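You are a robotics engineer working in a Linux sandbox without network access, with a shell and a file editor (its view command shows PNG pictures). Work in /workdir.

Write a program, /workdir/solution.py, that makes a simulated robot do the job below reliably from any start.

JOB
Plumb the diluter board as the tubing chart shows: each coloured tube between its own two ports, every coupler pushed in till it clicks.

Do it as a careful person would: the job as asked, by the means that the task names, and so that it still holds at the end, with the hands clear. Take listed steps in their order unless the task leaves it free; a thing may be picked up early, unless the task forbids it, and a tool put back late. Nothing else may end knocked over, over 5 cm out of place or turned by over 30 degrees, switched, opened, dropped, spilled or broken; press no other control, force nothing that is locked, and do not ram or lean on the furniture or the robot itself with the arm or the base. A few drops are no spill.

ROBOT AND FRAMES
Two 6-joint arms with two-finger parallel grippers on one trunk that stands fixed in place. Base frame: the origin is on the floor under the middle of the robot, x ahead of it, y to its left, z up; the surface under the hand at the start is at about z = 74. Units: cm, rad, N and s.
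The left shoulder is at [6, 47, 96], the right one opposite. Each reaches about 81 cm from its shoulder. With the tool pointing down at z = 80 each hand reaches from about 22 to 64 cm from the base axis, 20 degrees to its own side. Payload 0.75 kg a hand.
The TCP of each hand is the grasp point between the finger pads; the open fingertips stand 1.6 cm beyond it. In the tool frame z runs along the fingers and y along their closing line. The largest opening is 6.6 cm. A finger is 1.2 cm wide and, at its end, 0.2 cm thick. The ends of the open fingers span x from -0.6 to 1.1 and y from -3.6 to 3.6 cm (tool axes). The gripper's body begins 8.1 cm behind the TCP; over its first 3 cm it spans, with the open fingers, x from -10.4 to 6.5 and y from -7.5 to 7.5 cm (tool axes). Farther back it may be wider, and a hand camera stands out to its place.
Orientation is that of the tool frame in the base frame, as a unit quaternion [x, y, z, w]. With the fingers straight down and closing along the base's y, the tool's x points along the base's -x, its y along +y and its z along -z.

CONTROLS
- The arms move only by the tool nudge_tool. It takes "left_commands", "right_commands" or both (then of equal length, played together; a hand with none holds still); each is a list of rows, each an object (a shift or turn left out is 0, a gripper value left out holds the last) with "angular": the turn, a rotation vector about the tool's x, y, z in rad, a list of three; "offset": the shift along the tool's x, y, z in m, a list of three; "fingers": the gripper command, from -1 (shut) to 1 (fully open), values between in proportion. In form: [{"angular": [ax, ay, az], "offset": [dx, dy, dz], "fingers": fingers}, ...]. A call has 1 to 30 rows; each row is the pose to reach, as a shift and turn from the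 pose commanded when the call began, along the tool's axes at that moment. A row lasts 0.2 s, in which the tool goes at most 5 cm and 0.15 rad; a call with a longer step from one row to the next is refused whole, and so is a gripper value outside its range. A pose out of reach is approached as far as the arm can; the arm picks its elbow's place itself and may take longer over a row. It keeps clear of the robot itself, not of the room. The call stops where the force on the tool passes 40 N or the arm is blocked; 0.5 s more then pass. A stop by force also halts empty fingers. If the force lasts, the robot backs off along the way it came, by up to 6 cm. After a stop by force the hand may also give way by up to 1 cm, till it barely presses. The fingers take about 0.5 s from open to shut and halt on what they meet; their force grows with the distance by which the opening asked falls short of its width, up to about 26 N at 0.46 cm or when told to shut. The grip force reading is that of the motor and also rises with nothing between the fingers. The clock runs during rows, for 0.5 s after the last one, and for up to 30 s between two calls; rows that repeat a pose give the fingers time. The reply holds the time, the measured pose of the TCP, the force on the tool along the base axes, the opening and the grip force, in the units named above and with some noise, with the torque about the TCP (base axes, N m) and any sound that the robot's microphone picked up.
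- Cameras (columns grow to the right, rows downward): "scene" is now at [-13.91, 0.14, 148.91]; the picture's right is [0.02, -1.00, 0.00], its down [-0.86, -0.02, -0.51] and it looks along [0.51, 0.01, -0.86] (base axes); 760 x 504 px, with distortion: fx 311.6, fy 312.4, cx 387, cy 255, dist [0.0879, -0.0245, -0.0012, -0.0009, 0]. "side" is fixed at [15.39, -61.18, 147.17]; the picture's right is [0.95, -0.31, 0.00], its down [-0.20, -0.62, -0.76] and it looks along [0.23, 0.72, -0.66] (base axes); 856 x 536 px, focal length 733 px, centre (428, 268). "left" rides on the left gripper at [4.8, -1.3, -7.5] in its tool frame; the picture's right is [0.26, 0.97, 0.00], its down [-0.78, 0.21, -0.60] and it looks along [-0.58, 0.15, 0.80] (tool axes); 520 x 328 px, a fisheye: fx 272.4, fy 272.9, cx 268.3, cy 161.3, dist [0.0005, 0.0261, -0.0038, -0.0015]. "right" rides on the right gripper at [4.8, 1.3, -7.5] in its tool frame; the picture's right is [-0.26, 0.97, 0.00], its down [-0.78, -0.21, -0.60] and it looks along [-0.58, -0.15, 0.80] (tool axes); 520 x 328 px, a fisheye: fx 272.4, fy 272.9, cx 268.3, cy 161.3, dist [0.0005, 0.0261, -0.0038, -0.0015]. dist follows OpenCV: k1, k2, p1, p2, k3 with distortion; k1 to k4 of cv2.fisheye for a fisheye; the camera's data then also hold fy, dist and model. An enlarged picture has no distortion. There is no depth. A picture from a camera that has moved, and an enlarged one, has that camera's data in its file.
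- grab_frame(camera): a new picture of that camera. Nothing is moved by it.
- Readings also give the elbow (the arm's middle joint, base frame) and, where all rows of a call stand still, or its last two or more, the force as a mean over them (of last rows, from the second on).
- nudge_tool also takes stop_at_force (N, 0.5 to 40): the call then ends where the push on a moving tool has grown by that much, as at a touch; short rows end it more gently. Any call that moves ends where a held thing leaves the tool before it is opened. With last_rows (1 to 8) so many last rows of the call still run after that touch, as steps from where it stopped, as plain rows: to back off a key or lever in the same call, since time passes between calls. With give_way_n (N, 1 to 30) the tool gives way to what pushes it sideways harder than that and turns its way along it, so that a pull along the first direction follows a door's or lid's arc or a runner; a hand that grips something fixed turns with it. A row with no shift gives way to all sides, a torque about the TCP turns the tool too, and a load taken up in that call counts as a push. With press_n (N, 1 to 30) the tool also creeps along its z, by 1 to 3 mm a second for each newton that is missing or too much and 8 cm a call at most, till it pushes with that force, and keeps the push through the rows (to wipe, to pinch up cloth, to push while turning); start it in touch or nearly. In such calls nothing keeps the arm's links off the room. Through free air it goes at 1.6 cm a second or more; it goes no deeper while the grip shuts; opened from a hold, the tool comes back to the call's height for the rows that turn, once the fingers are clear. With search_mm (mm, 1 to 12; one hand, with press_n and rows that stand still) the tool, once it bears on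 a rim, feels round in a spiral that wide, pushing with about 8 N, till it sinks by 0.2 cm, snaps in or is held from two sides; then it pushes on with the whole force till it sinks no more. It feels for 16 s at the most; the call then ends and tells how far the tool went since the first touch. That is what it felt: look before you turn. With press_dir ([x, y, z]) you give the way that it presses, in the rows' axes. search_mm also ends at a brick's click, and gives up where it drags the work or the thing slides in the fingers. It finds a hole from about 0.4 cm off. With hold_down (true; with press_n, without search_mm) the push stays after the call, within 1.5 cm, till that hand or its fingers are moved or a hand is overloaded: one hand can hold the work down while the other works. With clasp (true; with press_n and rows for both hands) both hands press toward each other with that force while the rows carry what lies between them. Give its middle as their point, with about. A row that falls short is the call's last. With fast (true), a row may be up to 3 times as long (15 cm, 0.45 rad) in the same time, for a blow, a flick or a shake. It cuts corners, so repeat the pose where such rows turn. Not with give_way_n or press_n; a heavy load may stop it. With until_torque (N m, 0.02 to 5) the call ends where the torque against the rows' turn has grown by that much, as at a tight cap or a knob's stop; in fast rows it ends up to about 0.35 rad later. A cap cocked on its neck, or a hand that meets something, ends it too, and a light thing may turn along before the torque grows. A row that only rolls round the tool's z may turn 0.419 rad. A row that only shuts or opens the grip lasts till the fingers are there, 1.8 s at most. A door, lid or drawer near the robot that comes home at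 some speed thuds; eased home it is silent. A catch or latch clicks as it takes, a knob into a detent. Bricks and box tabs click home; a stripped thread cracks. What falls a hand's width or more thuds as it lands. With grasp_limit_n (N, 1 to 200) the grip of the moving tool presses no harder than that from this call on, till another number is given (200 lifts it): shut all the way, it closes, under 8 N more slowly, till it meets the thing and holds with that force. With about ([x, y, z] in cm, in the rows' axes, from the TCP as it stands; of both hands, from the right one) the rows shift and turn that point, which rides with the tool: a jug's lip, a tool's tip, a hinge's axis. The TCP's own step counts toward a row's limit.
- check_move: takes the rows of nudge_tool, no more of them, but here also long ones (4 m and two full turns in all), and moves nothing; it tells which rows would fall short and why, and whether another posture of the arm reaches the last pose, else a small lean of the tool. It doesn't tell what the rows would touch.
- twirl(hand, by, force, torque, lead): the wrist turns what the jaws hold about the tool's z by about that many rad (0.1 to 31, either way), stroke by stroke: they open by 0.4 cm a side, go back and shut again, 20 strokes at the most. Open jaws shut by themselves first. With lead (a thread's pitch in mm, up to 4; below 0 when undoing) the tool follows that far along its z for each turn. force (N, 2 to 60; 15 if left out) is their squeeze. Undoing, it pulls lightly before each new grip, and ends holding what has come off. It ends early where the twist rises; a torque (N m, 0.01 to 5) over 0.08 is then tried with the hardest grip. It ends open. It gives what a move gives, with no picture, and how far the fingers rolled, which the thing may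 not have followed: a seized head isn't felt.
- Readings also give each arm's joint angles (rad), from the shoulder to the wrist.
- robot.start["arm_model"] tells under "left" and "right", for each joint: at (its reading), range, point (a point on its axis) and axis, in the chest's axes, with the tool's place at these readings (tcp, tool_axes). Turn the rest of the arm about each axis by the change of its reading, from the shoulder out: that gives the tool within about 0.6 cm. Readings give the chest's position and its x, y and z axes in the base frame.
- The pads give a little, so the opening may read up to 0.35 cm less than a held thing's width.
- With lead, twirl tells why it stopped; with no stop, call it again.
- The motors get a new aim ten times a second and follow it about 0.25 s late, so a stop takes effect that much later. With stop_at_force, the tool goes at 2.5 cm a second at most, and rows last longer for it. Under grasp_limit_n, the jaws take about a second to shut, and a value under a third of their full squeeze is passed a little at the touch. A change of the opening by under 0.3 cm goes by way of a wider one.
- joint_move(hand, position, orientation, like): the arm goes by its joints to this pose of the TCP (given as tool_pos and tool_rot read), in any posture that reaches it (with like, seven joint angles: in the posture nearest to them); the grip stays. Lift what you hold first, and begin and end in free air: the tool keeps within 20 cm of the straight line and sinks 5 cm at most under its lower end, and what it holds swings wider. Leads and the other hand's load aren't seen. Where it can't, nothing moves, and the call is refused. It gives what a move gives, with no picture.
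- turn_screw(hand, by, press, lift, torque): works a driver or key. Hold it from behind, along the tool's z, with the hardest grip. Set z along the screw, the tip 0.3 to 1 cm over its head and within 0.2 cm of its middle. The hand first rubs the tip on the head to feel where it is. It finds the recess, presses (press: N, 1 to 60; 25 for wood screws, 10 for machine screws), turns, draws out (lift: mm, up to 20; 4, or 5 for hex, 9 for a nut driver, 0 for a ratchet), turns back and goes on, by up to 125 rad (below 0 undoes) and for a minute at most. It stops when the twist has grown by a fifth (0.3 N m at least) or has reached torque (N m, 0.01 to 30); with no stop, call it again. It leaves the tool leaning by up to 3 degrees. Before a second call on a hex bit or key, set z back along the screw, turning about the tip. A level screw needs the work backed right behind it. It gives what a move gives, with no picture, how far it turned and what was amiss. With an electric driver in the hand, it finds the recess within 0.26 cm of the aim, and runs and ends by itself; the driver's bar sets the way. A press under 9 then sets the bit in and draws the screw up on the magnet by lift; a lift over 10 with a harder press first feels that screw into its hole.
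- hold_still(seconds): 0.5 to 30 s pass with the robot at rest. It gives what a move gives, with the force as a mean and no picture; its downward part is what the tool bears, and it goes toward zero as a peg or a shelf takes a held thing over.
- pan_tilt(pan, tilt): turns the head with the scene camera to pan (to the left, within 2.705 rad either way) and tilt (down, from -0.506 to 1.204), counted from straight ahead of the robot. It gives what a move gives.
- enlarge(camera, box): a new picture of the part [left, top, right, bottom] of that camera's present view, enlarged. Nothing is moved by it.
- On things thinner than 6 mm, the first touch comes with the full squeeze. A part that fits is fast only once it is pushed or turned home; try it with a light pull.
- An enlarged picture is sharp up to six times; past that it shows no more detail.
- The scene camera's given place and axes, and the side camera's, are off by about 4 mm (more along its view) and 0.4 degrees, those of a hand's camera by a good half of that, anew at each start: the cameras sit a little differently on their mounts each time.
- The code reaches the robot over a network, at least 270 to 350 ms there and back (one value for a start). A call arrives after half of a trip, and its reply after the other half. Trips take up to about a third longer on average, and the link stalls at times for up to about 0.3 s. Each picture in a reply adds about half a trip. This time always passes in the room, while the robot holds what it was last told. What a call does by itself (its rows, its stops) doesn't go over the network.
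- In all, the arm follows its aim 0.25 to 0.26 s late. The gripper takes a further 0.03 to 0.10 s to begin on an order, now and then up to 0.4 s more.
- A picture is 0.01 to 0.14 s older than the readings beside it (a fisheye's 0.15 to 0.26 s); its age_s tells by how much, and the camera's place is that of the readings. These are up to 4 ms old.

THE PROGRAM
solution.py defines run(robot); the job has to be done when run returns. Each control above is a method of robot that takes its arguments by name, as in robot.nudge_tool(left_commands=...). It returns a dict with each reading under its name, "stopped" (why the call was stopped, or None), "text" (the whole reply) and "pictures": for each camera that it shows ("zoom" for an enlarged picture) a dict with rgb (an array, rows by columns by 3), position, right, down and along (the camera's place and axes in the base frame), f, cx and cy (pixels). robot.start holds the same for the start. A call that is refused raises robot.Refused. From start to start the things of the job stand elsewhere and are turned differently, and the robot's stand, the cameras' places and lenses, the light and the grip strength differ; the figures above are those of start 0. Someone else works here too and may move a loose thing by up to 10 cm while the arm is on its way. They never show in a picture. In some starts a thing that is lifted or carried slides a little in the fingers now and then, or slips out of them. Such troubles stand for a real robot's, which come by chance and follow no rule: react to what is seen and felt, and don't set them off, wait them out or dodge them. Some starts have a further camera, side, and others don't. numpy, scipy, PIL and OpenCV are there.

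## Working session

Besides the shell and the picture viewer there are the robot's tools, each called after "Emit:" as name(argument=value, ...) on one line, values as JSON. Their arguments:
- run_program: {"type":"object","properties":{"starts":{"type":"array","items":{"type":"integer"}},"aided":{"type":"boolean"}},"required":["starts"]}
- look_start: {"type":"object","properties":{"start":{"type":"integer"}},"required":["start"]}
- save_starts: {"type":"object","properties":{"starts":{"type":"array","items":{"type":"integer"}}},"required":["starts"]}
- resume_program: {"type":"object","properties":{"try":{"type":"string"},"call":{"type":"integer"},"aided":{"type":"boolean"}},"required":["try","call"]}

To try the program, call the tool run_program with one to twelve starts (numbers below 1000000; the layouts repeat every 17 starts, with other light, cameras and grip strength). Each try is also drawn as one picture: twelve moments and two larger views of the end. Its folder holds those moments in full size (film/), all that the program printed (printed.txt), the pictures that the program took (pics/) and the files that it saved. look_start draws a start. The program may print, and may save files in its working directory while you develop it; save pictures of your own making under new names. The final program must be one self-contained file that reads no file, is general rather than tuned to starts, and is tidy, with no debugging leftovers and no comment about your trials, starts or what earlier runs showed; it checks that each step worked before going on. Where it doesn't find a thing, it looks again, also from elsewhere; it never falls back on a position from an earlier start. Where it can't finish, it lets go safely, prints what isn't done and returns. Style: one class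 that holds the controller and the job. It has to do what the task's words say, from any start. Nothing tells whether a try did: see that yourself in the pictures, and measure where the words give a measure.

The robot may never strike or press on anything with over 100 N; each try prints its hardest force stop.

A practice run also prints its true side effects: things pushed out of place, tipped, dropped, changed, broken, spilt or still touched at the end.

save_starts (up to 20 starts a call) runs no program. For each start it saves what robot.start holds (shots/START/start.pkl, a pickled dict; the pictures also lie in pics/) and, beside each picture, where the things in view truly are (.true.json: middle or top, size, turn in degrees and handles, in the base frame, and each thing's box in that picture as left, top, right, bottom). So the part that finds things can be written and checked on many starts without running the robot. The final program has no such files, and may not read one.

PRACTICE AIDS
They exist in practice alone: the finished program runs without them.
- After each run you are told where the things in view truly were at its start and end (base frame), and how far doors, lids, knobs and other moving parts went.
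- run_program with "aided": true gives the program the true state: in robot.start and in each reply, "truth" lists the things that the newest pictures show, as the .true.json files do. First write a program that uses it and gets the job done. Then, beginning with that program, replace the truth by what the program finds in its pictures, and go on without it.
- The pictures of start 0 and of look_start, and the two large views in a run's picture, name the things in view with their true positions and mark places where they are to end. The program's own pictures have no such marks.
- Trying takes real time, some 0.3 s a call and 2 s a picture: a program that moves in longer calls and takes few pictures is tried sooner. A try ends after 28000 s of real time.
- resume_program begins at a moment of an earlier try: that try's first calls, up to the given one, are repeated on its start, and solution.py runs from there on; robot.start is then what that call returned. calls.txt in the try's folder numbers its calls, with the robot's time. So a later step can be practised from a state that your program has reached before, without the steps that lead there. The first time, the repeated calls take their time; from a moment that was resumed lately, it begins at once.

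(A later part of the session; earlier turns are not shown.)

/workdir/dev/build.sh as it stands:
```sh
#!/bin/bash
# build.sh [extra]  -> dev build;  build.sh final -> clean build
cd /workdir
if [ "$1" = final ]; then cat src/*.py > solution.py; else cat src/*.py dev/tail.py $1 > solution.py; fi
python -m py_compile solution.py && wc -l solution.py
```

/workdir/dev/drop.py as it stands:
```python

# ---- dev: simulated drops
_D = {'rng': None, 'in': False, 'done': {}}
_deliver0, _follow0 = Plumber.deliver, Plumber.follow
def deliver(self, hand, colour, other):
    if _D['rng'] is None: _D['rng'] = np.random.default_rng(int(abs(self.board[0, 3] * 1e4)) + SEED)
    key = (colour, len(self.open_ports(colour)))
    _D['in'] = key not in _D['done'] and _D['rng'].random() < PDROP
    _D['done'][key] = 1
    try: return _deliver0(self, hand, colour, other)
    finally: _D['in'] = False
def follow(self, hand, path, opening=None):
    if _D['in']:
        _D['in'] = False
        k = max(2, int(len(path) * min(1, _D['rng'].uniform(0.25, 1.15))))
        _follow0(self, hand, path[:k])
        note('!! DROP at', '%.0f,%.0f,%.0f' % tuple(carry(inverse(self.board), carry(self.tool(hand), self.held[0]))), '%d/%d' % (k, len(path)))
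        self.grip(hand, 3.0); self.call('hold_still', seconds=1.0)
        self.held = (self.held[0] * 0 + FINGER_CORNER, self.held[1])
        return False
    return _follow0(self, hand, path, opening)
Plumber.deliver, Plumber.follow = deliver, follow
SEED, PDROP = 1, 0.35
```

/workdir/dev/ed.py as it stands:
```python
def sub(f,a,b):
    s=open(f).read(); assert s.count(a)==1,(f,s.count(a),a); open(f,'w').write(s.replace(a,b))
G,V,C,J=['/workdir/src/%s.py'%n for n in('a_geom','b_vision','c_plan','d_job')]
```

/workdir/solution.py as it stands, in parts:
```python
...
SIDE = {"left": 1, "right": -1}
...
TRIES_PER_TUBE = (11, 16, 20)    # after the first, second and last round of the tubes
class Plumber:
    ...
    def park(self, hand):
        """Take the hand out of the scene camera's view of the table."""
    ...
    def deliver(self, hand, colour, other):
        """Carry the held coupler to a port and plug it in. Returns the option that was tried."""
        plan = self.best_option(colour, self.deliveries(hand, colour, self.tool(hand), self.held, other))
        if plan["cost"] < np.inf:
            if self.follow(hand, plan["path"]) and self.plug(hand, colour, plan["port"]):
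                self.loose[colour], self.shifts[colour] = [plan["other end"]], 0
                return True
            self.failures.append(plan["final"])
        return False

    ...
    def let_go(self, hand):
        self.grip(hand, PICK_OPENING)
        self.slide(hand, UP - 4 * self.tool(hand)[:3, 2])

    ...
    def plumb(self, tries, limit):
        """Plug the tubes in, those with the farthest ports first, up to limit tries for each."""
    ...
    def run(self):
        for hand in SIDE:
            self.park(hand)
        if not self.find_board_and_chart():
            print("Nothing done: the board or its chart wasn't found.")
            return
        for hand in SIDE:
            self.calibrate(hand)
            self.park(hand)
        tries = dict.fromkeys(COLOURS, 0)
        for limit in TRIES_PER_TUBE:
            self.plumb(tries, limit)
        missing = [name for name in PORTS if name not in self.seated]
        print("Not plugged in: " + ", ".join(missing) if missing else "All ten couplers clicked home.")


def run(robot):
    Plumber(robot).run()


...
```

```bash
cd /workdir; cat > /tmp/e6.py <<'E'
exec(open('/workdir/dev/ed.py').read())
sub(J,'''        for limit in TRIES_PER_TUBE:
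            self.plumb(tries, limit)
''','''        for limit in TRIES_PER_TUBE:
            try:
                self.plumb(tries, limit)
            except (ValueError, cv2.error, self.robot.Refused) as trouble:
                print(f"A step broke off: {trouble}")
                for hand in SIDE:
                    self.let_go(hand)
                    self.park(hand)
''')
sub(J,'"""Carry the held coupler to a port and plug it in. Returns the option that was tried."""','"""Carry the held coupler to a port and plug it in. True if it clicked home."""')
E
python /tmp/e6.py; dev/build.sh final; python -m pyflakes solution.py 2>&1 | head; awk 'length>100' solution.py | wc -l; awk 'length>100{print FILENAME": "FNR": "length}' src/*.py | tr '\n' ' '; python - <<'E'
import re,collections
s=open('/workdir/solution.py').read()
names=set(re.findall(r'def (\w+)',s))|set(re.findall(r'\b[A-Z][A-Z_]{2,}\b',s))|set(re.findall(r'self\.(\w+)',s))
print([n for n in names if len(re.findall(r'\b'+n+r'\b',s))<2])
E
```

```text
1671 solution.py
python3.13: No module named pyflakes
29
src/b_vision.py: 206: 102 src/b_vision.py: 214: 105 src/b_vision.py: 325: 102 src/b_vision.py: 367: 101 src/b_vision.py: 456: 102 src/c_plan.py: 66: 102 src/c_plan.py: 82: 102 src/d_job.py: 134: 103 src/d_job.py: 232: 106 src/d_job.py: 242: 103 src/d_job.py: 270: 103 src/d_job.py: 275: 101 src/d_job.py: 282: 101 src/d_job.py: 322: 101 src/d_job.py: 339: 102 src/d_job.py: 397: 102 src/d_job.py: 457: 103 src/d_job.py: 478: 101 src/d_job.py: 532: 102 src/d_job.py: 596: 101 src/d_job.py: 634: 105 src/d_job.py: 650: 102 src/d_job.py: 681: 103 src/d_job.py: 719: 101 src/d_job.py: 761: 105 src/d_job.py: 764: 105 src/d_job.py: 779: 105 src/d_job.py: 823: 102 src/d_job.py: 856: 103 ['__init__', 'BORDER_REPLICATE', 'MORPH_OPEN',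 'MORPH_ELLIPSE', 'RETR_EXTERNAL', 'INTER_LINEAR', 'CHAIN_APPROX_SIMPLE']
```

```bash
cd /workdir; sed -i 's/SEED, PDROP = 1, 0.35/SEED, PDROP = 2, 0.25/' dev/drop.py; dev/build.sh dev/drop.py
```

```text
1820 solution.py
```

Emit:
run_program(starts=[113,114,115,116,117,118,121,124,126,127,128,129], aided=true)

```text
start 113: the program ran to its end; ended at 1139 s after 457 calls; force stops 1, the hardest at 40 N; side effects: none; picture: runs/027_start113/film.png
truly, at the start (base frame, cm): black tube middle [42.4, -10.1, 74.3]; black coupler middle [46.1, 8.5, 74.7], turned -10.0 degrees; black coupler middle [38.4, -28.7, 74.7], turned -11.0 degrees; blue tube middle [30.2, -10.3, 74.3]; blue coupler middle [32.4, 4.6, 74.7], turned -9.0 degrees; blue coupler middle [27.8, -25.1, 74.7], turned -9.0 degrees; green tube middle [35.9, 1.3, 74.4]; green coupler middle [35.2, 14.8, 74.7], turned 2.0 degrees; green coupler middle [36.3, -12.2, 74.7], turned 2.0 degrees; red tube middle [39.3, -8.3, 74.4]; red coupler middle [41.1, 4.1, 74.7], turned -9.0 degrees; red coupler middle [37.3, -20.6, 74.7], turned -9.0 degrees; yellow tube middle [44.3, 3.9, 74.7]; yellow coupler middle [42.4, 16.3, 74.7], turned 6.0 degrees; yellow coupler middle [46.3, -8.4, 74.7], turned 3.0 degrees; crusted mirror middle [57.5, -40.0, 76.0], turned -90.0 degrees
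truly, at the end (base frame, cm): black tube middle [56.0, -6.8, 87.2]; black coupler middle [51.6, 3.5, 78.7], turned 18.0 degrees; black coupler middle [59.2, -18.0, 78.7], turned -78.0 degrees; blue tube middle [60.0, 13.0, 86.3]; blue coupler middle [59.2, 20.0, 78.7], turned -45.0 degrees; blue coupler middle [60.8, 7.0, 78.7], turned 157.0 degrees; green tube middle [56.8, -4.3, 85.8]; green coupler middle [51.6, -3.0, 78.7], turned -52.0 degrees; green coupler middle [60.8, -5.0, 78.7], turned -178.0 degrees; red tube middle [52.7, 16.0, 85.5]; red coupler middle [52.8, 20.0, 78.7], turned -20.0 degrees; red coupler middle [51.6, 13.0, 78.7], turned -147.0 degrees; yellow tube middle [52.0, -14.0, 85.5]; yellow coupler middle [51.5, -11.0, 78.7], turned -15.0 degrees; yellow coupler middle [52.8, -18.0, 78.7], turned -8.0 degrees; thumb nut middle [46.7, -52.8, 82.8], turned -90.0 degrees
All ten couplers clicked home.
t=1137 calls=457 pics=144

start 114: the program ran to its end; ended at 962 s after 436 calls; force stops 0; side effects: none; picture: runs/027_start114/film.png
truly, at the start (base frame, cm): black tube middle [29.5, -7.5, 74.3]; black coupler middle [28.4, 11.5, 74.7], turned 3.0 degrees; black coupler middle [30.2, -26.5, 74.7], turned 3.0 degrees; blue tube middle [33.7, -1.9, 74.3]; blue coupler middle [32.8, 13.0, 74.7], turned 3.0 degrees; blue coupler middle [34.4, -16.9, 74.7], turned 3.0 degrees; green tube middle [37.0, 3.9, 74.4]; green coupler middle [36.9, 17.4, 74.7], turned 0.0 degrees; green coupler middle [36.9, -9.6, 74.7], turned 0.0 degrees; red tube middle [43.4, -11.4, 74.4]; red coupler middle [40.6, 0.8, 74.7], turned 13.0 degrees; red coupler middle [46.2, -23.6, 74.7], turned 13.0 degrees; yellow tube middle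 [43.9, 7.7, 74.4]; yellow coupler middle [43.0, 20.1, 74.7], turned 4.0 degrees; yellow coupler middle [44.7, -4.8, 74.7], turned 4.0 degrees
truly, at the end (base frame, cm): black tube middle [55.7, -6.9, 87.2]; black coupler middle [51.6, 3.5, 78.7], turned 61.0 degrees; black coupler middle [59.2, -18.0, 78.7], turned -90.0 degrees; blue tube middle [60.1, 13.1, 86.3]; blue coupler middle [59.2, 20.0, 78.7], turned -78.0 degrees; blue coupler middle [60.8, 7.0, 78.7], turned 170.0 degrees; green tube middle [56.5, -4.1, 85.9]; green coupler middle [51.6, -3.0, 78.7], turned -56.0 degrees; green coupler middle [60.8, -5.0, 78.7], turned -112.0 degrees; red tube middle [52.5, 16.0, 85.5]; red coupler middle [52.8, 20.0, 78.7], turned -68.0 degrees; red coupler middle [51.6, 13.0, 78.7], turned -123.0 degrees; yellow tube middle [52.4, -13.9, 85.5]; yellow coupler middle [51.6, -10.9, 78.7], turned -41.0 degrees; yellow coupler middle [52.8, -18.0, 78.7], turned -69.0 degrees; thumb nut middle [46.7, -52.8, 82.8], turned -90.0 degrees
All ten couplers clicked home.
t=960 calls=436 pics=125

start 115: the program ran to its end; ended at 1029 s after 481 calls; force stops 0; side effects: none; picture: runs/027_start115/film.png
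truly, at the start (base frame, cm): black tube middle [29.0, -18.6, 74.3]; black coupler middle [23.9, -0.3, 74.7], turned 14.0 degrees; black coupler middle [34.1, -36.9, 74.7], turned 15.0 degrees; blue tube middle [28.8, -15.6, 74.6]; blue coupler middle [29.7, -0.7, 74.7], turned 1.0 degrees; blue coupler middle [25.6, -30.2, 74.7], turned -22.0 degrees; green tube middle [32.4, 1.4, 74.4]; green coupler middle [32.5, 14.9, 74.7], turned 1.0 degrees; green coupler middle [31.3, -12.0, 74.7], turned -5.0 degrees; red tube middle [34.2, -9.0, 74.4]; red coupler middle [34.5, 3.5, 74.7], turned -1.0 degrees; red coupler middle [33.2, -21.5, 74.7], turned -6.0 degrees; yellow tube middle [40.7, -10.4, 74.4]; yellow coupler middle [40.3, 2.1, 74.7], turned 1.0 degrees; yellow coupler middle [40.8, -22.9, 74.7], turned 1.0 degrees; crusted mirror middle [52.5, -50.0, 76.0], turned -90.0 degrees
truly, at the end (base frame, cm): black tube middle [50.4, -16.8, 87.2]; black coupler middle [46.6, -6.5, 78.7], turned 35.0 degrees; black coupler middle [54.2, -28.0, 78.7], turned -70.0 degrees; blue tube middle [55.2, 3.8, 86.4]; blue coupler middle [54.2, 10.0, 78.7], turned 37.0 degrees; blue coupler middle [55.8, -3.0, 78.7], turned -79.0 degrees; green tube middle [51.4, -14.0, 85.9]; green coupler middle [46.6, -13.0, 78.7], turned -52.0 degrees; green coupler middle [55.8, -15.0, 78.7], turned -105.0 degrees; red tube middle [47.7, 6.0, 85.5]; red coupler middle [47.8, 10.0, 78.7], turned -43.0 degrees; red coupler middle [46.6, 3.0, 78.7], turned -125.0 degrees; yellow tube middle [47.2, -23.9, 85.5]; yellow coupler middle [46.6, -20.9, 78.7], turned -10.0 degrees; yellow coupler middle [47.8, -28.0, 78.7], turned -37.0 degrees; thumb nut middle [41.7, -62.8, 82.8],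 turned -90.0 degrees
All ten couplers clicked home.
t=1027 calls=481 pics=150

start 116: the program ran to its end; ended at 1074 s after 487 calls; force stops 0; side effects: none; picture: runs/027_start116/film.png
truly, at the start (base frame, cm): black tube middle [24.1, -5.1, 74.3]; black coupler middle [23.3, 13.9, 74.7], turned 2.0 degrees; black coupler middle [24.6, -24.1, 74.7], turned 2.0 degrees; blue tube middle [28.8, -8.4, 74.3]; blue coupler middle [29.2, 6.6, 74.7], turned -2.0 degrees; blue coupler middle [28.2, -23.4, 74.7], turned -2.0 degrees; green tube middle [32.0, 4.2, 74.4]; green coupler middle [33.3, 17.6, 74.7], turned -6.0 degrees; green coupler middle [30.5, -9.2, 74.7], turned -6.0 degrees; red tube middle [33.6, -4.7, 74.4]; red coupler middle [34.8, 7.8, 74.7], turned -6.0 degrees; red coupler middle [32.3, -17.1, 74.7], turned -6.0 degrees; yellow tube middle [39.8, -7.9, 74.4]; yellow coupler middle [38.9, 4.5, 74.7], turned 4.0 degrees; yellow coupler middle [40.6, -20.4, 74.7], turned 4.0 degrees; crusted mirror middle [52.5, -45.0, 76.0], turned -90.0 degrees
truly, at the end (base frame, cm): black tube middle [50.6, -12.0, 87.3]; black coupler middle [46.6, -1.5, 78.7], turned 6.0 degrees; black coupler middle [54.2, -23.0, 78.7], turned -61.0 degrees; blue tube middle [55.0, 8.7, 86.4]; blue coupler middle [54.2, 15.1, 78.7], turned -75.0 degrees; blue coupler middle [55.8, 2.0, 78.7], turned -74.0 degrees; green tube middle [51.4, -9.4, 85.9]; green coupler middle [46.6, -7.9, 78.7], turned -64.0 degrees; green coupler middle [55.8, -10.0, 78.7], turned -140.0 degrees; red tube middle [47.2, 11.1, 85.5]; red coupler middle [47.8, 15.0, 78.7], turned -89.0 degrees; red coupler middle [46.5, 8.0, 78.7], turned -126.0 degrees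; yellow tube middle [47.2, -19.0, 85.5]; yellow coupler middle [46.6, -15.9, 78.7], turned -46.0 degrees; yellow coupler middle [47.8, -23.0, 78.7], turned -44.0 degrees; thumb nut middle [41.7, -57.8, 82.8], turned -90.0 degrees
All ten couplers clicked home.
t=1072 calls=487 pics=146

start 117: the program ran to its end; ended at 879 s after 387 calls; force stops 0; side effects: none; picture: runs/027_start117/film.png
truly, at the start (base frame, cm): black tube middle [29.4, -0.1, 74.3]; black coupler middle [31.1, 18.8, 74.7], turned -6.0 degrees; black coupler middle [27.4, -19.0, 74.7], turned -6.0 degrees; blue tube middle [33.5, -7.1, 74.3]; blue coupler middle [32.3, 7.9, 74.7], turned 4.0 degrees; blue coupler middle [34.5, -22.0, 74.7], turned 4.0 degrees; green tube middle [36.4, 4.2, 74.4]; green coupler middle [35.4, 17.7, 74.7], turned 4.0 degrees; green coupler middle [37.2, -9.3, 74.7], turned 4.0 degrees; red tube middle [41.0, -3.6, 74.4]; red coupler middle [41.0, 8.9, 74.7], turned -1.0 degrees; red coupler middle [40.8, -16.1, 74.7], turned -1.0 degrees; yellow tube middle [44.1, 13.3, 74.4]; yellow coupler middle [42.4, 25.7, 74.7], turned 7.0 degrees; yellow coupler middle [45.6, 0.9, 74.7], turned 7.0 degrees
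truly, at the end (base frame, cm): black tube middle [55.6, -6.8, 87.2]; black coupler middle [51.6, 3.5, 78.7], turned 80.0 degrees; black coupler middle [59.2, -18.0, 78.7], turned -90.0 degrees; blue tube middle [60.2, 13.1, 86.3]; blue coupler middle [59.2, 20.0, 78.7], turned -46.0 degrees; blue coupler middle [60.8, 7.0, 78.7], turned 170.0 degrees; green tube middle [56.6, -4.0, 85.9]; green coupler middle [51.6, -3.0, 78.7], turned -51.0 degrees; green coupler middle [60.8, -5.0, 78.7], turned -110.0 degrees; red tube middle [52.4, 16.0, 85.5]; red coupler middle [52.8, 20.0, 78.7], turned -67.0 degrees; red coupler middle [51.6, 13.0, 78.7], turned -115.0 degrees; yellow tube middle [52.3, -14.0, 85.5]; yellow coupler middle [51.6, -11.0, 78.7], turned -35.0 degrees; yellow coupler middle [52.8, -18.0, 78.7], turned -69.0 degrees; thumb nut middle [46.7, -52.8, 82.8], turned -90.0 degrees
All ten couplers clicked home.
t=877 calls=387 pics=116

start 118: the program ran to its end; ended at 921 s after 427 calls; force stops 0; side effects: none; picture: runs/027_start118/film.png
truly, at the start (base frame, cm): black tube middle [24.7, -4.0, 74.3]; black coupler middle [24.5, 15.0, 74.7], turned 0.0 degrees; black coupler middle [24.5, -23.0, 74.7], turned 0.0 degrees; blue tube middle [27.7, -13.7, 74.3]; blue coupler middle [27.2, 1.3, 74.7], turned 1.0 degrees; blue coupler middle [27.9, -28.7, 74.7], turned 1.0 degrees; green tube middle [30.2, 2.7, 74.4]; green coupler middle [28.7, 16.1, 74.7], turned 6.0 degrees; green coupler middle [31.4, -10.8, 74.7], turned 6.0 degrees; red tube middle [36.5, -9.3, 74.4]; red coupler middle [34.3, 3.0, 74.7], turned 10.0 degrees; red coupler middle [38.6, -21.6, 74.7], turned 10.0 degrees; yellow tube middle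 [38.7, 3.6, 74.4]; yellow coupler middle [38.8, 16.1, 74.7], turned -1.0 degrees; yellow coupler middle [38.4, -8.9, 74.7], turned -1.0 degrees
truly, at the end (base frame, cm): black tube middle [50.7, -11.9, 87.2]; black coupler middle [46.6, -1.5, 78.7], turned 57.0 degrees; black coupler middle [54.2, -23.0, 78.7], turned -65.0 degrees; blue tube middle [55.3, 8.7, 86.4]; blue coupler middle [54.2, 15.0, 78.7], turned -14.0 degrees; blue coupler middle [55.8, 2.0, 78.7], turned -76.0 degrees; green tube middle [51.6, -9.1, 85.9]; green coupler middle [46.6, -7.9, 78.7], turned -67.0 degrees; green coupler middle [55.8, -10.0, 78.7], turned -121.0 degrees; red tube middle [47.4, 11.0, 85.5]; red coupler middle [47.8, 15.1, 78.7], turned -82.0 degrees; red coupler middle [46.5, 8.0, 78.7], turned -150.0 degrees; yellow tube middle [47.3, -18.9, 85.5]; yellow coupler middle [46.6, -15.9, 78.7], turned -31.0 degrees; yellow coupler middle [47.8, -23.0, 78.7], turned -52.0 degrees; thumb nut middle [41.7, -57.8, 82.8], turned -90.0 degrees
All ten couplers clicked home.
t=919 calls=425 pics=130

start 121: the program ran to its end; ended at 824 s after 372 calls; force stops 0; side effects: none; picture: runs/027_start121/film.png
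truly, at the start (base frame, cm): black tube middle [26.7, 1.8, 74.3]; black coupler middle [29.1, 20.6, 74.7], turned -8.0 degrees; black coupler middle [23.9, -17.0, 74.7], turned -8.0 degrees; blue tube middle [28.8, -10.0, 74.3]; blue coupler middle [29.2, 5.0, 74.7], turned -2.0 degrees; blue coupler middle [28.2, -25.0, 74.7], turned -2.0 degrees; green tube middle [31.8, -1.9, 74.4]; green coupler middle [30.3, 11.6, 74.7], turned 5.0 degrees; green coupler middle [32.9, -15.3, 74.7], turned 5.0 degrees; red tube middle [35.2, -9.6, 74.4]; red coupler middle [36.3, 2.9, 74.7], turned -5.0 degrees; red coupler middle [34.0, -22.0, 74.7], turned -5.0 degrees; yellow tube middle [39.0, -0.1, 74.4]; yellow coupler middle [37.1, 12.3, 74.7], turned 8.0 degrees; yellow coupler middle [40.7, -12.5, 74.7], turned 8.0 degrees; crusted mirror middle [52.5, -45.0, 76.0], turned -90.0 degrees
truly, at the end (base frame, cm): black tube middle [50.8, -12.3, 87.2]; black coupler middle [46.6, -1.5, 78.7], turned -55.0 degrees; black coupler middle [54.2, -23.0, 78.7], turned -146.0 degrees; blue tube middle [55.4, 8.9, 86.4]; blue coupler middle [54.2, 15.0, 78.7], turned -2.0 degrees; blue coupler middle [55.8, 2.0, 78.7], turned -82.0 degrees; green tube middle [51.4, -9.2, 85.9]; green coupler middle [46.6, -8.0, 78.7], turned -65.0 degrees; green coupler middle [55.8, -10.0, 78.7], turned -116.0 degrees; red tube middle [46.7, 11.4, 85.5]; red coupler middle [46.6, 8.0, 78.7], turned -103.0 degrees; red coupler middle [47.8, 15.0, 78.7], turned -162.0 degrees; yellow tube middle [47.3, -19.0, 85.5]; yellow coupler middle [46.6, -16.0, 78.7], turned -21.0 degrees; yellow coupler middle [47.8, -23.0, 78.7], turned -65.0 degrees; thumb nut middle [41.7, -57.8, 82.8], turned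 -90.0 degrees
All ten couplers clicked home.
t=822 calls=372 pics=115

start 124: the program ran to its end; ended at 1213 s after 542 calls; force stops 0; side effects: none; picture: runs/027_start124/film.png
truly, at the start (base frame, cm): black tube middle [30.0, 1.5, 74.3]; black coupler middle [30.6, 20.5, 74.7], turned -2.0 degrees; black coupler middle [29.0, -17.4, 74.7], turned -2.0 degrees; blue tube middle [36.7, -10.4, 74.3]; blue coupler middle [33.0, 4.2, 74.7], turned 14.0 degrees; blue coupler middle [40.2, -25.0, 74.7], turned 14.0 degrees; green tube middle [35.8, 10.7, 74.4]; green coupler middle [35.3, 24.2, 74.7], turned 2.0 degrees; green coupler middle [36.1, -2.8, 74.7], turned 2.0 degrees; red tube middle [40.6, -4.9, 74.4]; red coupler middle [40.8, 7.6, 74.7], turned -1.0 degrees; red coupler middle [40.2, -17.4, 74.7], turned -1.0 degrees; yellow tube middle [43.3, 9.0, 74.4]; yellow coupler middle [41.4, 21.3, 74.7], turned 9.0 degrees; yellow coupler middle [45.1, -3.4, 74.7], turned 9.0 degrees
truly, at the end (base frame, cm): black tube middle [55.6, -7.3, 87.3]; black coupler middle [51.6, 3.5, 78.7], turned -51.0 degrees; black coupler middle [59.2, -18.0, 78.7], turned -76.0 degrees; blue tube middle [60.2, 13.0, 86.3]; blue coupler middle [59.2, 20.0, 78.7], turned -44.0 degrees; blue coupler middle [60.8, 7.0, 78.7], turned 156.0 degrees; green tube middle [56.6, -4.1, 85.9]; green coupler middle [51.6, -3.0, 78.7], turned -55.0 degrees; green coupler middle [60.8, -5.1, 78.7], turned -110.0 degrees; red tube middle [52.3, 15.9, 85.5]; red coupler middle [52.8, 20.0, 78.7], turned -65.0 degrees; red coupler middle [51.6, 12.9, 78.7], turned -88.0 degrees; yellow tube middle [52.6, -13.9, 85.5]; yellow coupler middle [51.6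, -10.9, 78.7], turned -23.0 degrees; yellow coupler middle [52.8, -18.0, 78.7], turned -97.0 degrees; thumb nut middle [46.7, -52.8, 82.8], turned -90.0 degrees
All ten couplers clicked home.
t=1211 calls=542 pics=159

start 126: the program ran to its end; ended at 929 s after 399 calls; force stops 0; side effects: none; picture: runs/027_start126/film.png
truly, at the start (base frame, cm): black tube middle [24.9, -0.2, 74.3]; black coupler middle [24.9, 18.8, 74.7], turned -1.0 degrees; black coupler middle [24.5, -19.2, 74.7], turned -1.0 degrees; blue tube middle [40.2, -12.6, 74.3]; blue coupler middle [41.3, 2.3, 74.7], turned -6.0 degrees; blue coupler middle [39.1, -27.6, 74.7], turned -4.0 degrees; green tube middle [34.5, 11.6, 74.6]; green coupler middle [39.1, 24.3, 74.7], turned -22.0 degrees; green coupler middle [29.3, -0.9, 74.7], turned 159.0 degrees; red tube middle [35.2, -9.5, 74.4]; red coupler middle [35.8, 3.0, 74.7], turned -3.0 degrees; red coupler middle [34.5, -22.0, 74.7], turned -3.0 degrees; yellow tube middle [34.9, 11.7, 74.4]; yellow coupler middle [31.7, 23.8, 74.7], turned 15.0 degrees; yellow coupler middle [37.9, -0.4, 74.7], turned 14.0 degrees; crusted mirror middle [52.5, -40.0, 76.0], turned -90.0 degrees
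truly, at the end (base frame, cm): black tube middle [50.8, -6.9, 87.2]; black coupler middle [46.6, 3.5, 78.7], turned 29.0 degrees; black coupler middle [54.2, -18.0, 78.7], turned -91.0 degrees; blue tube middle [55.4, 13.9, 86.4]; blue coupler middle [54.2, 20.0, 78.7], turned 33.0 degrees; blue coupler middle [55.8, 7.0, 78.7], turned -102.0 degrees; green tube middle [51.1, -4.5, 85.8]; green coupler middle [46.6, -3.0, 78.7], turned 28.0 degrees; green coupler middle [55.8, -5.0, 78.7], turned 164.0 degrees; red tube middle [47.4, 16.0, 85.5]; red coupler middle [47.8, 20.0, 78.7], turned -73.0 degrees; red coupler middle [46.6, 13.0, 78.7], turned -136.0 degrees; yellow tube middle [46.5, -14.6, 85.5]; yellow coupler middle [47.8, -18.0, 78.7], turned 20.0 degrees; yellow coupler middle [46.6, -11.0, 78.7], turned -2.0 degrees; thumb nut middle [41.7, -52.8, 82.8], turned -90.0 degrees
All ten couplers clicked home.
t=928 calls=399 pics=127

start 127: the program ran to its end; ended at 1254 s after 516 calls; force stops 0; side effects: none; picture: runs/027_start127/film.png
truly, at the start (base frame, cm): black tube middle [28.6, -6.7, 74.3]; black coupler middle [29.2, 12.3, 74.7], turned -2.0 degrees; black coupler middle [27.7, -25.7, 74.7], turned -2.0 degrees; blue tube middle [35.2, -12.6, 74.3]; blue coupler middle [32.5, 2.2, 74.7], turned 10.0 degrees; blue coupler middle [37.7, -27.4, 74.7], turned 10.0 degrees; green tube middle [40.6, 6.8, 74.4]; green coupler middle [44.3, 19.8, 74.7], turned -17.0 degrees; green coupler middle [36.6, -6.1, 74.7], turned -16.0 degrees; red tube middle [40.9, -7.4, 74.6]; red coupler middle [36.4, 4.3, 74.7], turned 9.0 degrees; red coupler middle [44.8, -19.3, 74.7], turned 17.0 degrees; yellow tube middle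 [43.2, 0.1, 74.6]; yellow coupler middle [40.1, 12.2, 74.7], turned 3.0 degrees; yellow coupler middle [46.0, -12.1, 74.7], turned 13.0 degrees; thumb nut middle [46.7, -57.8, 82.8], turned -90.0 degrees
truly, at the end (base frame, cm): black tube middle [55.5, -12.5, 87.1]; black coupler middle [51.6, -1.5, 78.7], turned 21.0 degrees; black coupler middle [59.2, -23.0, 78.7], turned 89.0 degrees; blue tube middle [60.2, 8.0, 86.3]; blue coupler middle [59.2, 15.0, 78.7], turned -49.0 degrees; blue coupler middle [60.8, 2.0, 78.7], turned 151.0 degrees; green tube middle [57.3, -8.2, 85.3]; green coupler middle [60.8, -10.0, 78.7], turned 45.0 degrees; green coupler middle [51.6, -8.0, 78.7], turned -77.0 degrees; red tube middle [53.2, 11.7, 85.4]; red coupler middle [52.8, 15.0, 78.7], turned 4.0 degrees; red coupler middle [51.6, 8.0, 78.7], turned 159.0 degrees; yellow tube middle [51.9, -19.1, 85.5]; yellow coupler middle [51.6, -16.0, 78.7], turned -107.0 degrees; yellow coupler middle [52.8, -23.0, 78.7], turned 22.0 degrees; thumb nut middle [46.7, -57.8, 82.8], turned -90.0 degrees
All ten couplers clicked home.
t=1252 calls=516 pics=157

start 128: the program ran to its end; ended at 1157 s after 486 calls; force stops 0; side effects: none; picture: runs/027_start128/film.png
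truly, at the start (base frame, cm): black tube middle [29.3, 6.5, 74.3]; black coupler middle [29.2, 25.5, 74.7], turned 0.0 degrees; black coupler middle [29.1, -12.5, 74.7], turned 0.0 degrees; blue tube middle [33.0, -0.7, 74.3]; blue coupler middle [31.9, 14.3, 74.7], turned 4.0 degrees; blue coupler middle [33.8, -15.7, 74.7], turned 4.0 degrees; green tube middle [37.4, 10.2, 74.4]; green coupler middle [38.1, 23.7, 74.7], turned -4.0 degrees; green coupler middle [36.5, -3.2, 74.7], turned -4.0 degrees; red tube middle [41.8, -4.6, 74.4]; red coupler middle [39.4, 7.6, 74.7], turned 9.0 degrees; red coupler middle [44.3, -16.9, 74.7], turned 12.0 degrees; yellow tube middle [43.9, 9.2, 74.4]; yellow coupler middle [42.2, 21.6, 74.7], turned 5.0 degrees; yellow coupler middle [46.2, -3.1, 74.7], turned 12.0 degrees
truly, at the end (base frame, cm): black tube middle [55.8, -2.0, 87.2]; black coupler middle [51.6, 8.5, 78.7], turned 20.0 degrees; black coupler middle [59.2, -13.0, 78.7], turned -87.0 degrees; blue tube middle [60.2, 18.0, 86.4]; blue coupler middle [59.2, 25.0, 78.7], turned -53.0 degrees; blue coupler middle [60.8, 12.0, 78.7], turned -172.0 degrees; green tube middle [56.9, 1.1, 85.8]; green coupler middle [51.6, 2.0, 78.7], turned -61.0 degrees; green coupler middle [60.8, 0.0, 78.7], turned -141.0 degrees; red tube middle [52.4, 21.0, 85.5]; red coupler middle [52.8, 25.0, 78.7], turned -73.0 degrees; red coupler middle [51.6, 18.0, 78.7], turned -106.0 degrees; yellow tube middle [52.3, -9.0, 85.5]; yellow coupler middle [51.6, -6.0, 78.7], turned -33.0 degrees; yellow coupler middle [52.8, -13.0, 78.7], turned -79.0 degrees; thumb nut middle [46.7, -47.8, 82.8], turned -90.0 degrees
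All ten couplers clicked home.
t=1155 calls=486 pics=149

start 129: the program ran to its end; ended at 1137 s after 501 calls; force stops 0; side effects: none; picture: runs/027_start129/film.png
truly, at the start (base frame, cm): black tube middle [28.1, -2.3, 74.3]; black coupler middle [28.2, 16.7, 74.7], turned -1.0 degrees; black coupler middle [27.7, -21.3, 74.7], turned -1.0 degrees; blue tube middle [32.4, 2.4, 74.3]; blue coupler middle [32.6, 17.4, 74.7], turned -1.0 degrees; blue coupler middle [32.0, -12.6, 74.7], turned -1.0 degrees; green tube middle [39.5, 10.6, 74.4]; green coupler middle [41.3, 24.0, 74.7], turned -8.0 degrees; green coupler middle [37.4, -2.7, 74.7], turned -8.0 degrees; red tube middle [40.2, -7.5, 74.4]; red coupler middle [40.6, 4.9, 74.7], turned -2.0 degrees; red coupler middle [39.7, -20.0, 74.7], turned -2.0 degrees; yellow tube middle [44.6, 2.7, 74.4]; yellow coupler middle [44.7, 15.2, 74.7], turned 0.0 degrees; yellow coupler middle [44.5, -9.8, 74.7], turned 0.0 degrees
truly, at the end (base frame, cm): black tube middle [55.6, -6.8, 87.2]; black coupler middle [51.6, 3.5, 78.7], turned 104.0 degrees; black coupler middle [59.2, -18.0, 78.7], turned -94.0 degrees; blue tube middle [60.3, 13.1, 86.3]; blue coupler middle [59.2, 20.0, 78.7], turned -18.0 degrees; blue coupler middle [60.8, 7.0, 78.7], turned 160.0 degrees; green tube middle [56.4, -4.1, 85.9]; green coupler middle [51.6, -3.0, 78.7], turned -52.0 degrees; green coupler middle [60.8, -5.0, 78.7], turned -92.0 degrees; red tube middle [52.4, 16.1, 85.5]; red coupler middle [52.8, 20.0, 78.7], turned -66.0 degrees; red coupler middle [51.6, 13.0, 78.7], turned -95.0 degrees; yellow tube middle [52.3, -14.0, 85.5]; yellow coupler middle [51.6, -11.0, 78.7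], turned -55.0 degrees; yellow coupler middle [52.8, -18.0, 78.7], turned -73.0 degrees; thumb nut middle [46.7, -52.8, 82.8], turned -90.0 degrees
All ten couplers clicked home.
t=1135 calls=501 pics=149
```

```bash
cd /workdir && ls && wc -l src/*.py && cat dev/build.sh && awk 'length>100{print FILENAME": "FNR}' src/*.py && python dev/s.py 027 | grep -v -E ': L H \[snap\]$' | head -100
```

```text
__pycache__
dev
pics
runs
shots
solution.py
src
src_v1
src_v2
src_v3
src_v4
src_v5
src_v6
src_v7
start0
view
  188 src/a_geom.py
  467 src/b_vision.py
  156 src/c_plan.py
  860 src/d_job.py
 1671 total
#!/bin/bash
# build.sh [extra]  -> dev build;  build.sh final -> clean build
cd /workdir
if [ "$1" = final ]; then cat src/*.py > solution.py; else cat src/*.py dev/tail.py $1 > solution.py; fi
python -m py_compile solution.py && wc -l solution.py
src/b_vision.py: 206
src/b_vision.py: 214
src/b_vision.py: 325
src/b_vision.py: 367
src/b_vision.py: 456
src/c_plan.py: 66
src/c_plan.py: 82
src/d_job.py: 134
src/d_job.py: 232
src/d_job.py: 242
src/d_job.py: 270
src/d_job.py: 275
src/d_job.py: 282
src/d_job.py: 322
src/d_job.py: 339
src/d_job.py: 397
src/d_job.py: 457
src/d_job.py: 478
src/d_job.py: 532
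src/d_job.py: 596
src/d_job.py: 634
src/d_job.py: 650
src/d_job.py: 681
src/d_job.py: 719
src/d_job.py: 761
src/d_job.py: 764
src/d_job.py: 779
src/d_job.py: 823
src/d_job.py: 856
===== 027_start113
51 #21 blue 6.1 l a90 -24,4>-19,22 h78: putdown
220 #91 green 12.2 l a90 -15,14>-23,22 h96: putdown
434 #182 black 0.7 l a52 -14,7>capillary out h-80: [DROP at -10,6,79 13/42] DELIVER-FAIL
541 #231 yellow 12.1 r a90 -10,-11>-19,-31 h-102: [stopped in row 7 (right hand): the force on the tool passed its limit ] PICK-FAIL
617 #256 yellow 12.1 r a90 -10,-11>-19,-31 h-102: putdown [stopped in row 4 (right hand): the held thing left the tool stopped in]
668 #270 yellow 17.3 r a90 -10,-10>-23,-31 h-108: putdown
721 #283 yellow 1.9 r a52 -23,-31>mixer B h90: [DROP at -8,-23,82 34/43] DELIVER-FAIL
763 #300 yellow 18.8 r a70 -7,-28>-23,-31 h-116: putdown
912 #362 red 5.5 l a115 -15,3>-15,22 h-94: putdown
964 #376 red 2.2 l a52 -14,23>splitter B h-90: [DROP at -5,22,82 35/40] DELIVER-FAIL
1137.3 END 10 seated
===== 027_start114
47 #19 blue 6.0 l a52 -23,12>splitter A h-70: [DROP at -15,23,80 19/43] DELIVER-FAIL
584 #278 yellow 6.8 r a115 -11,-6>-15,-31 h86: putdown
706 #327 yellow 1.3 r a52 -9,-3>valve out h-10: [DROP at -6,-12,83 14/14] DELIVER-FAIL
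798 #370 red 7.9 l a115 -15,-0>-19,22 h-79: putdown
960.3 END 10 seated
===== 027_start115
112 #54 blue 0.8 l a52 -12,18>splitter A h0: [DROP at -9,18,80 6/17] DELIVER-FAIL
149 #72 blue 1.0 l a52 -11,20>splitter A h-70: L L H [snap]
427 #208 black 0.8 r a52 -21,-2>capillary out h0: [DROP at -15,1,81 23/45] DELIVER-FAIL
478 #231 black 2.7 r a52 -20,1>capillary out h-30: L L H [snap]
585 #289 red 7.4 l a90 -16,13>-23,22 h100: putdown
629 #302 red 3.9 l a52 -23,23>splitter B h-100: [DROP at -5,21,82 25/28] DELIVER-FAIL
787 #378 yellow 6.8 r a70 -10,-14>-19,-18 h-107: putdown [stopped in row 4 (right hand): the held thing left the tool stopped in]
840 #396 yellow 11.2 r a52 -10,-14>mixer B h80: [stopped in row 4 (right hand): the held thing left the tool stopped in] DELIVER-FAIL
882 #410 yellow 13.6 r a52 -9,-14>mixer B h110: L L H [snap]
1027.4 END 10 seated
===== 027_start116
113 #54 blue 0.8 l a52 -4,25>splitter A h-70: [DROP at -0,22,81 15/22] DELIVER-FAIL
280 #133 green 1.5 r a52 -9,-22>filter out h80: L(none) DELIVER-FAIL putdown
402 #191 black 7.4 r a52 -27,-20>mixer A h90: [right hand out of reach, approached as far as the arm can: row 4 (row ] [right hand out of reach, approached as far as the arm can: row 1 (row ] PICK-FAIL
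426 #203 black 7.6 r a90 -27,-20>-15,-31 h-74: putdown
545 #253 black 1.0 r a52 -19,-1>capillary out h10: putdown
595 #275 black 1.1 r a52 -16,-1>capillary out h10: [DROP at -11,0,80 15/29] DELIVER-FAIL
856 #401 red 5.2 l a90 -16,12>-23,22 h98: putdown
905 #414 red 2.6 l a52 -23,23>splitter B h-100: [DROP at -4,21,82 25/27] DELIVER-FAIL
1071.9 END 10 seated
===== 027_start117
47 #20 blue 11.5 l a90 -24,7>-19,22 h86: putdown
478 #212 yellow 11.9 r a115 -10,-0>-15,-31 h86: putdown
615 #269 yellow 1.5 r a52 -9,-3>valve out h-10: [DROP at -8,-6,80 8/17] DELIVER-FAIL
706 #313 red 5.6 l a90 -15,8>-23,22 h104: putdown
877.0 END 10 seated
===== 027_start118
121 #57 blue 0.4 l a52 -4,25>splitter A h-70: L L H [snap]
338 #168 black 5.5 r a52 -27,-19>mixer A h90: [right hand out of reach, approached as far as the arm can: row 3 (row ] [right hand out of reach, approached as far as the arm can: row 1 (row ] [right hand out of reach, approached as far as the arm can: row 1 (row ] [right hand out of reach, approached as far as the arm can: row 1 (row ] [right hand out of reach, approached as far as the arm can: row 1 (row ] PICK-FAIL
375 #191 black 7.1 r a90 -27,-19>-15,-25 h-74: putdown
586 #285 red 5.7 l a90 -17,7>-23,22 h106: putdown
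753 #354 yellow 5.9 r a90 -13,-5>-23,-18 h-109: putdown
919.2 END 10 seated
===== 027_start121
156 #74 green 9.6 l a90 -21,15>-19,22 h91: putdown
208 #90 green 7.1 l a52 -18,23>valve in h-90: L L H [snap]
592 #278 red 6.8 l a90 -15,7>-23,22 h101: putdown
638 #291 red 2.3 l a52 -22,23>splitter B h-100: [DROP at -3,21,83 27/27] DELIVER-FAIL
821.8 END 10 seated
===== 027_start124
49 #21 blue 12.6 l a90 -23,3>-23,13 h100: putdown
179 #66 blue 3.2 l a52 -12,5>filter in h0: [DROP at 1,6,83 16/18] DELIVER-FAIL
225 #87 blue 17.4 l a52 -4,-1>-15,12 h20: putdown
385 #160 green 3.3 r a52 -9,-22>filter out h70: L L H [snap]
475 #209 black 2.1 r a52 -27,-18>mixer A h70: [DROP at -6,-16,82 35/47] DELIVER-FAIL
519 #227 black 17.0 l a90 -20,14>-23,22 h116: putdown
550 #240 black 10.4 l a52 -23,23>capillary out h-80: L L L L H [snap]
663 #305 black 1.2 r a52 -5,-27>mixer A h80: [DROP at 2,-21,82 28/30] DELIVER-FAIL
754 #346 yellow 7.7 r a115 -11,-4>-15,-31 h87: putdown
808 #362 yellow 1.8 r a52 -16,-31>mixer B h90: [DROP at -3,-21,83 40/40] DELIVER-FAIL
851 #379 red 5.8 l a90 -15,7>-19,22 h96: putdown
965 #422 red 1.5 l a52 -9,3>capillary in h10: [DROP at -7,10,82 12/14] DELIVER-FAIL
1116 #494 yellow 1.7 r a52 -9,-2>valve out h-10: [DROP at -9,-3,81 4/18] DELIVER-FAIL
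1210.8 END 10 seated
===== 027_start126
352 #162 black 0.5 l a52 -16,4>capillary out h-10: putdown
509 #230 red 8.9 l a90 -15,2>-15,22 h88: putdown
610 #267 red 1.0 l a52 -9,3>capillary in h20: [DROP at -6,10,82 19/20] DELIVER-FAIL
701 #309 yellow 8.1 r a90 -11,-1>-15,-25 h-88: putdown
753 #322 yellow 1.6 r a52 -15,-26>mixer B h100: [DROP at -3,-21,83 41/41] DELIVER-FAIL
927.5 END 10 seated
===== 027_start127
48 #21 blue 8.2 l a90 -23,6>-23,22 h96: putdown
94 #37 blue 4.7 l a52 -23,22>splitter A h-70: L L H [snap]
252 #116 green 7.8 r a90 -20,-2>-23,-18 h-104: putdown
353 #155 green 12.5 l a52 -9,14>-18,7 h-40: putdown
389 #169 green 10.1 r a52 -15,11>filter out h70: [DROP at -3,-11,83 40/48] DELIVER-FAIL
504 #221 black 2.1 r a52 -28,-22>mixer A h70: [DROP at -10,-13,81 29/46] DELIVER-FAIL
598 #262 black 3.1 r a52 -8,-25>mixer A h100: L(none) DELIVER-FAIL putdown
723 #319 yellow 11.7 r a70 -10,-14>-19,-25 h-102: putdown [stopped in row 4 (right hand): the held thing left the tool stopped in]
774 #333 yellow 11.5 r a52 -10,-14>mixer B h90: [stopped in row 4 (right hand): the held thing left the tool stopped in] DELIVER-FAIL
951 #402 red 12.0 r a52 -19,-6>-23,22 h92: putdown
1003 #416 red 5.5 l a52 -24,22>splitter B h-90: [DROP at -6,18,82 22/25] DELIVER-FAIL
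1042 #433 red 24.9 l a52 -10,-1>capillary in h0: [stopped in row 3 (left hand): the held thing left the tool stopped in ] DELIVER-FAIL
1084 #447 red 26.5 l a52 -10,-1>capillary in h30: [stopped in row 4 (left hand): the held thing left the tool stopped in ] DELIVER-FAIL
1252.5 END 10 seated
===== 027_start128
50 #21 blue 8.3 l a115 -24,8>-19,22 h-96: putdown
370 #156 black 3.1 l a52 -27,20>capillary out h-80: [DROP at -8,4,82 38/42] DELIVER-FAIL
413 #173 black 9.7 r a52 -27,-23>mixer A h70: L L H [snap]
567 #244 yellow 12.1 r a115 -10,-9>-15,-31 h86: putdown [stopped in row 3 (right hand): the held thing left the tool stopped in]
```

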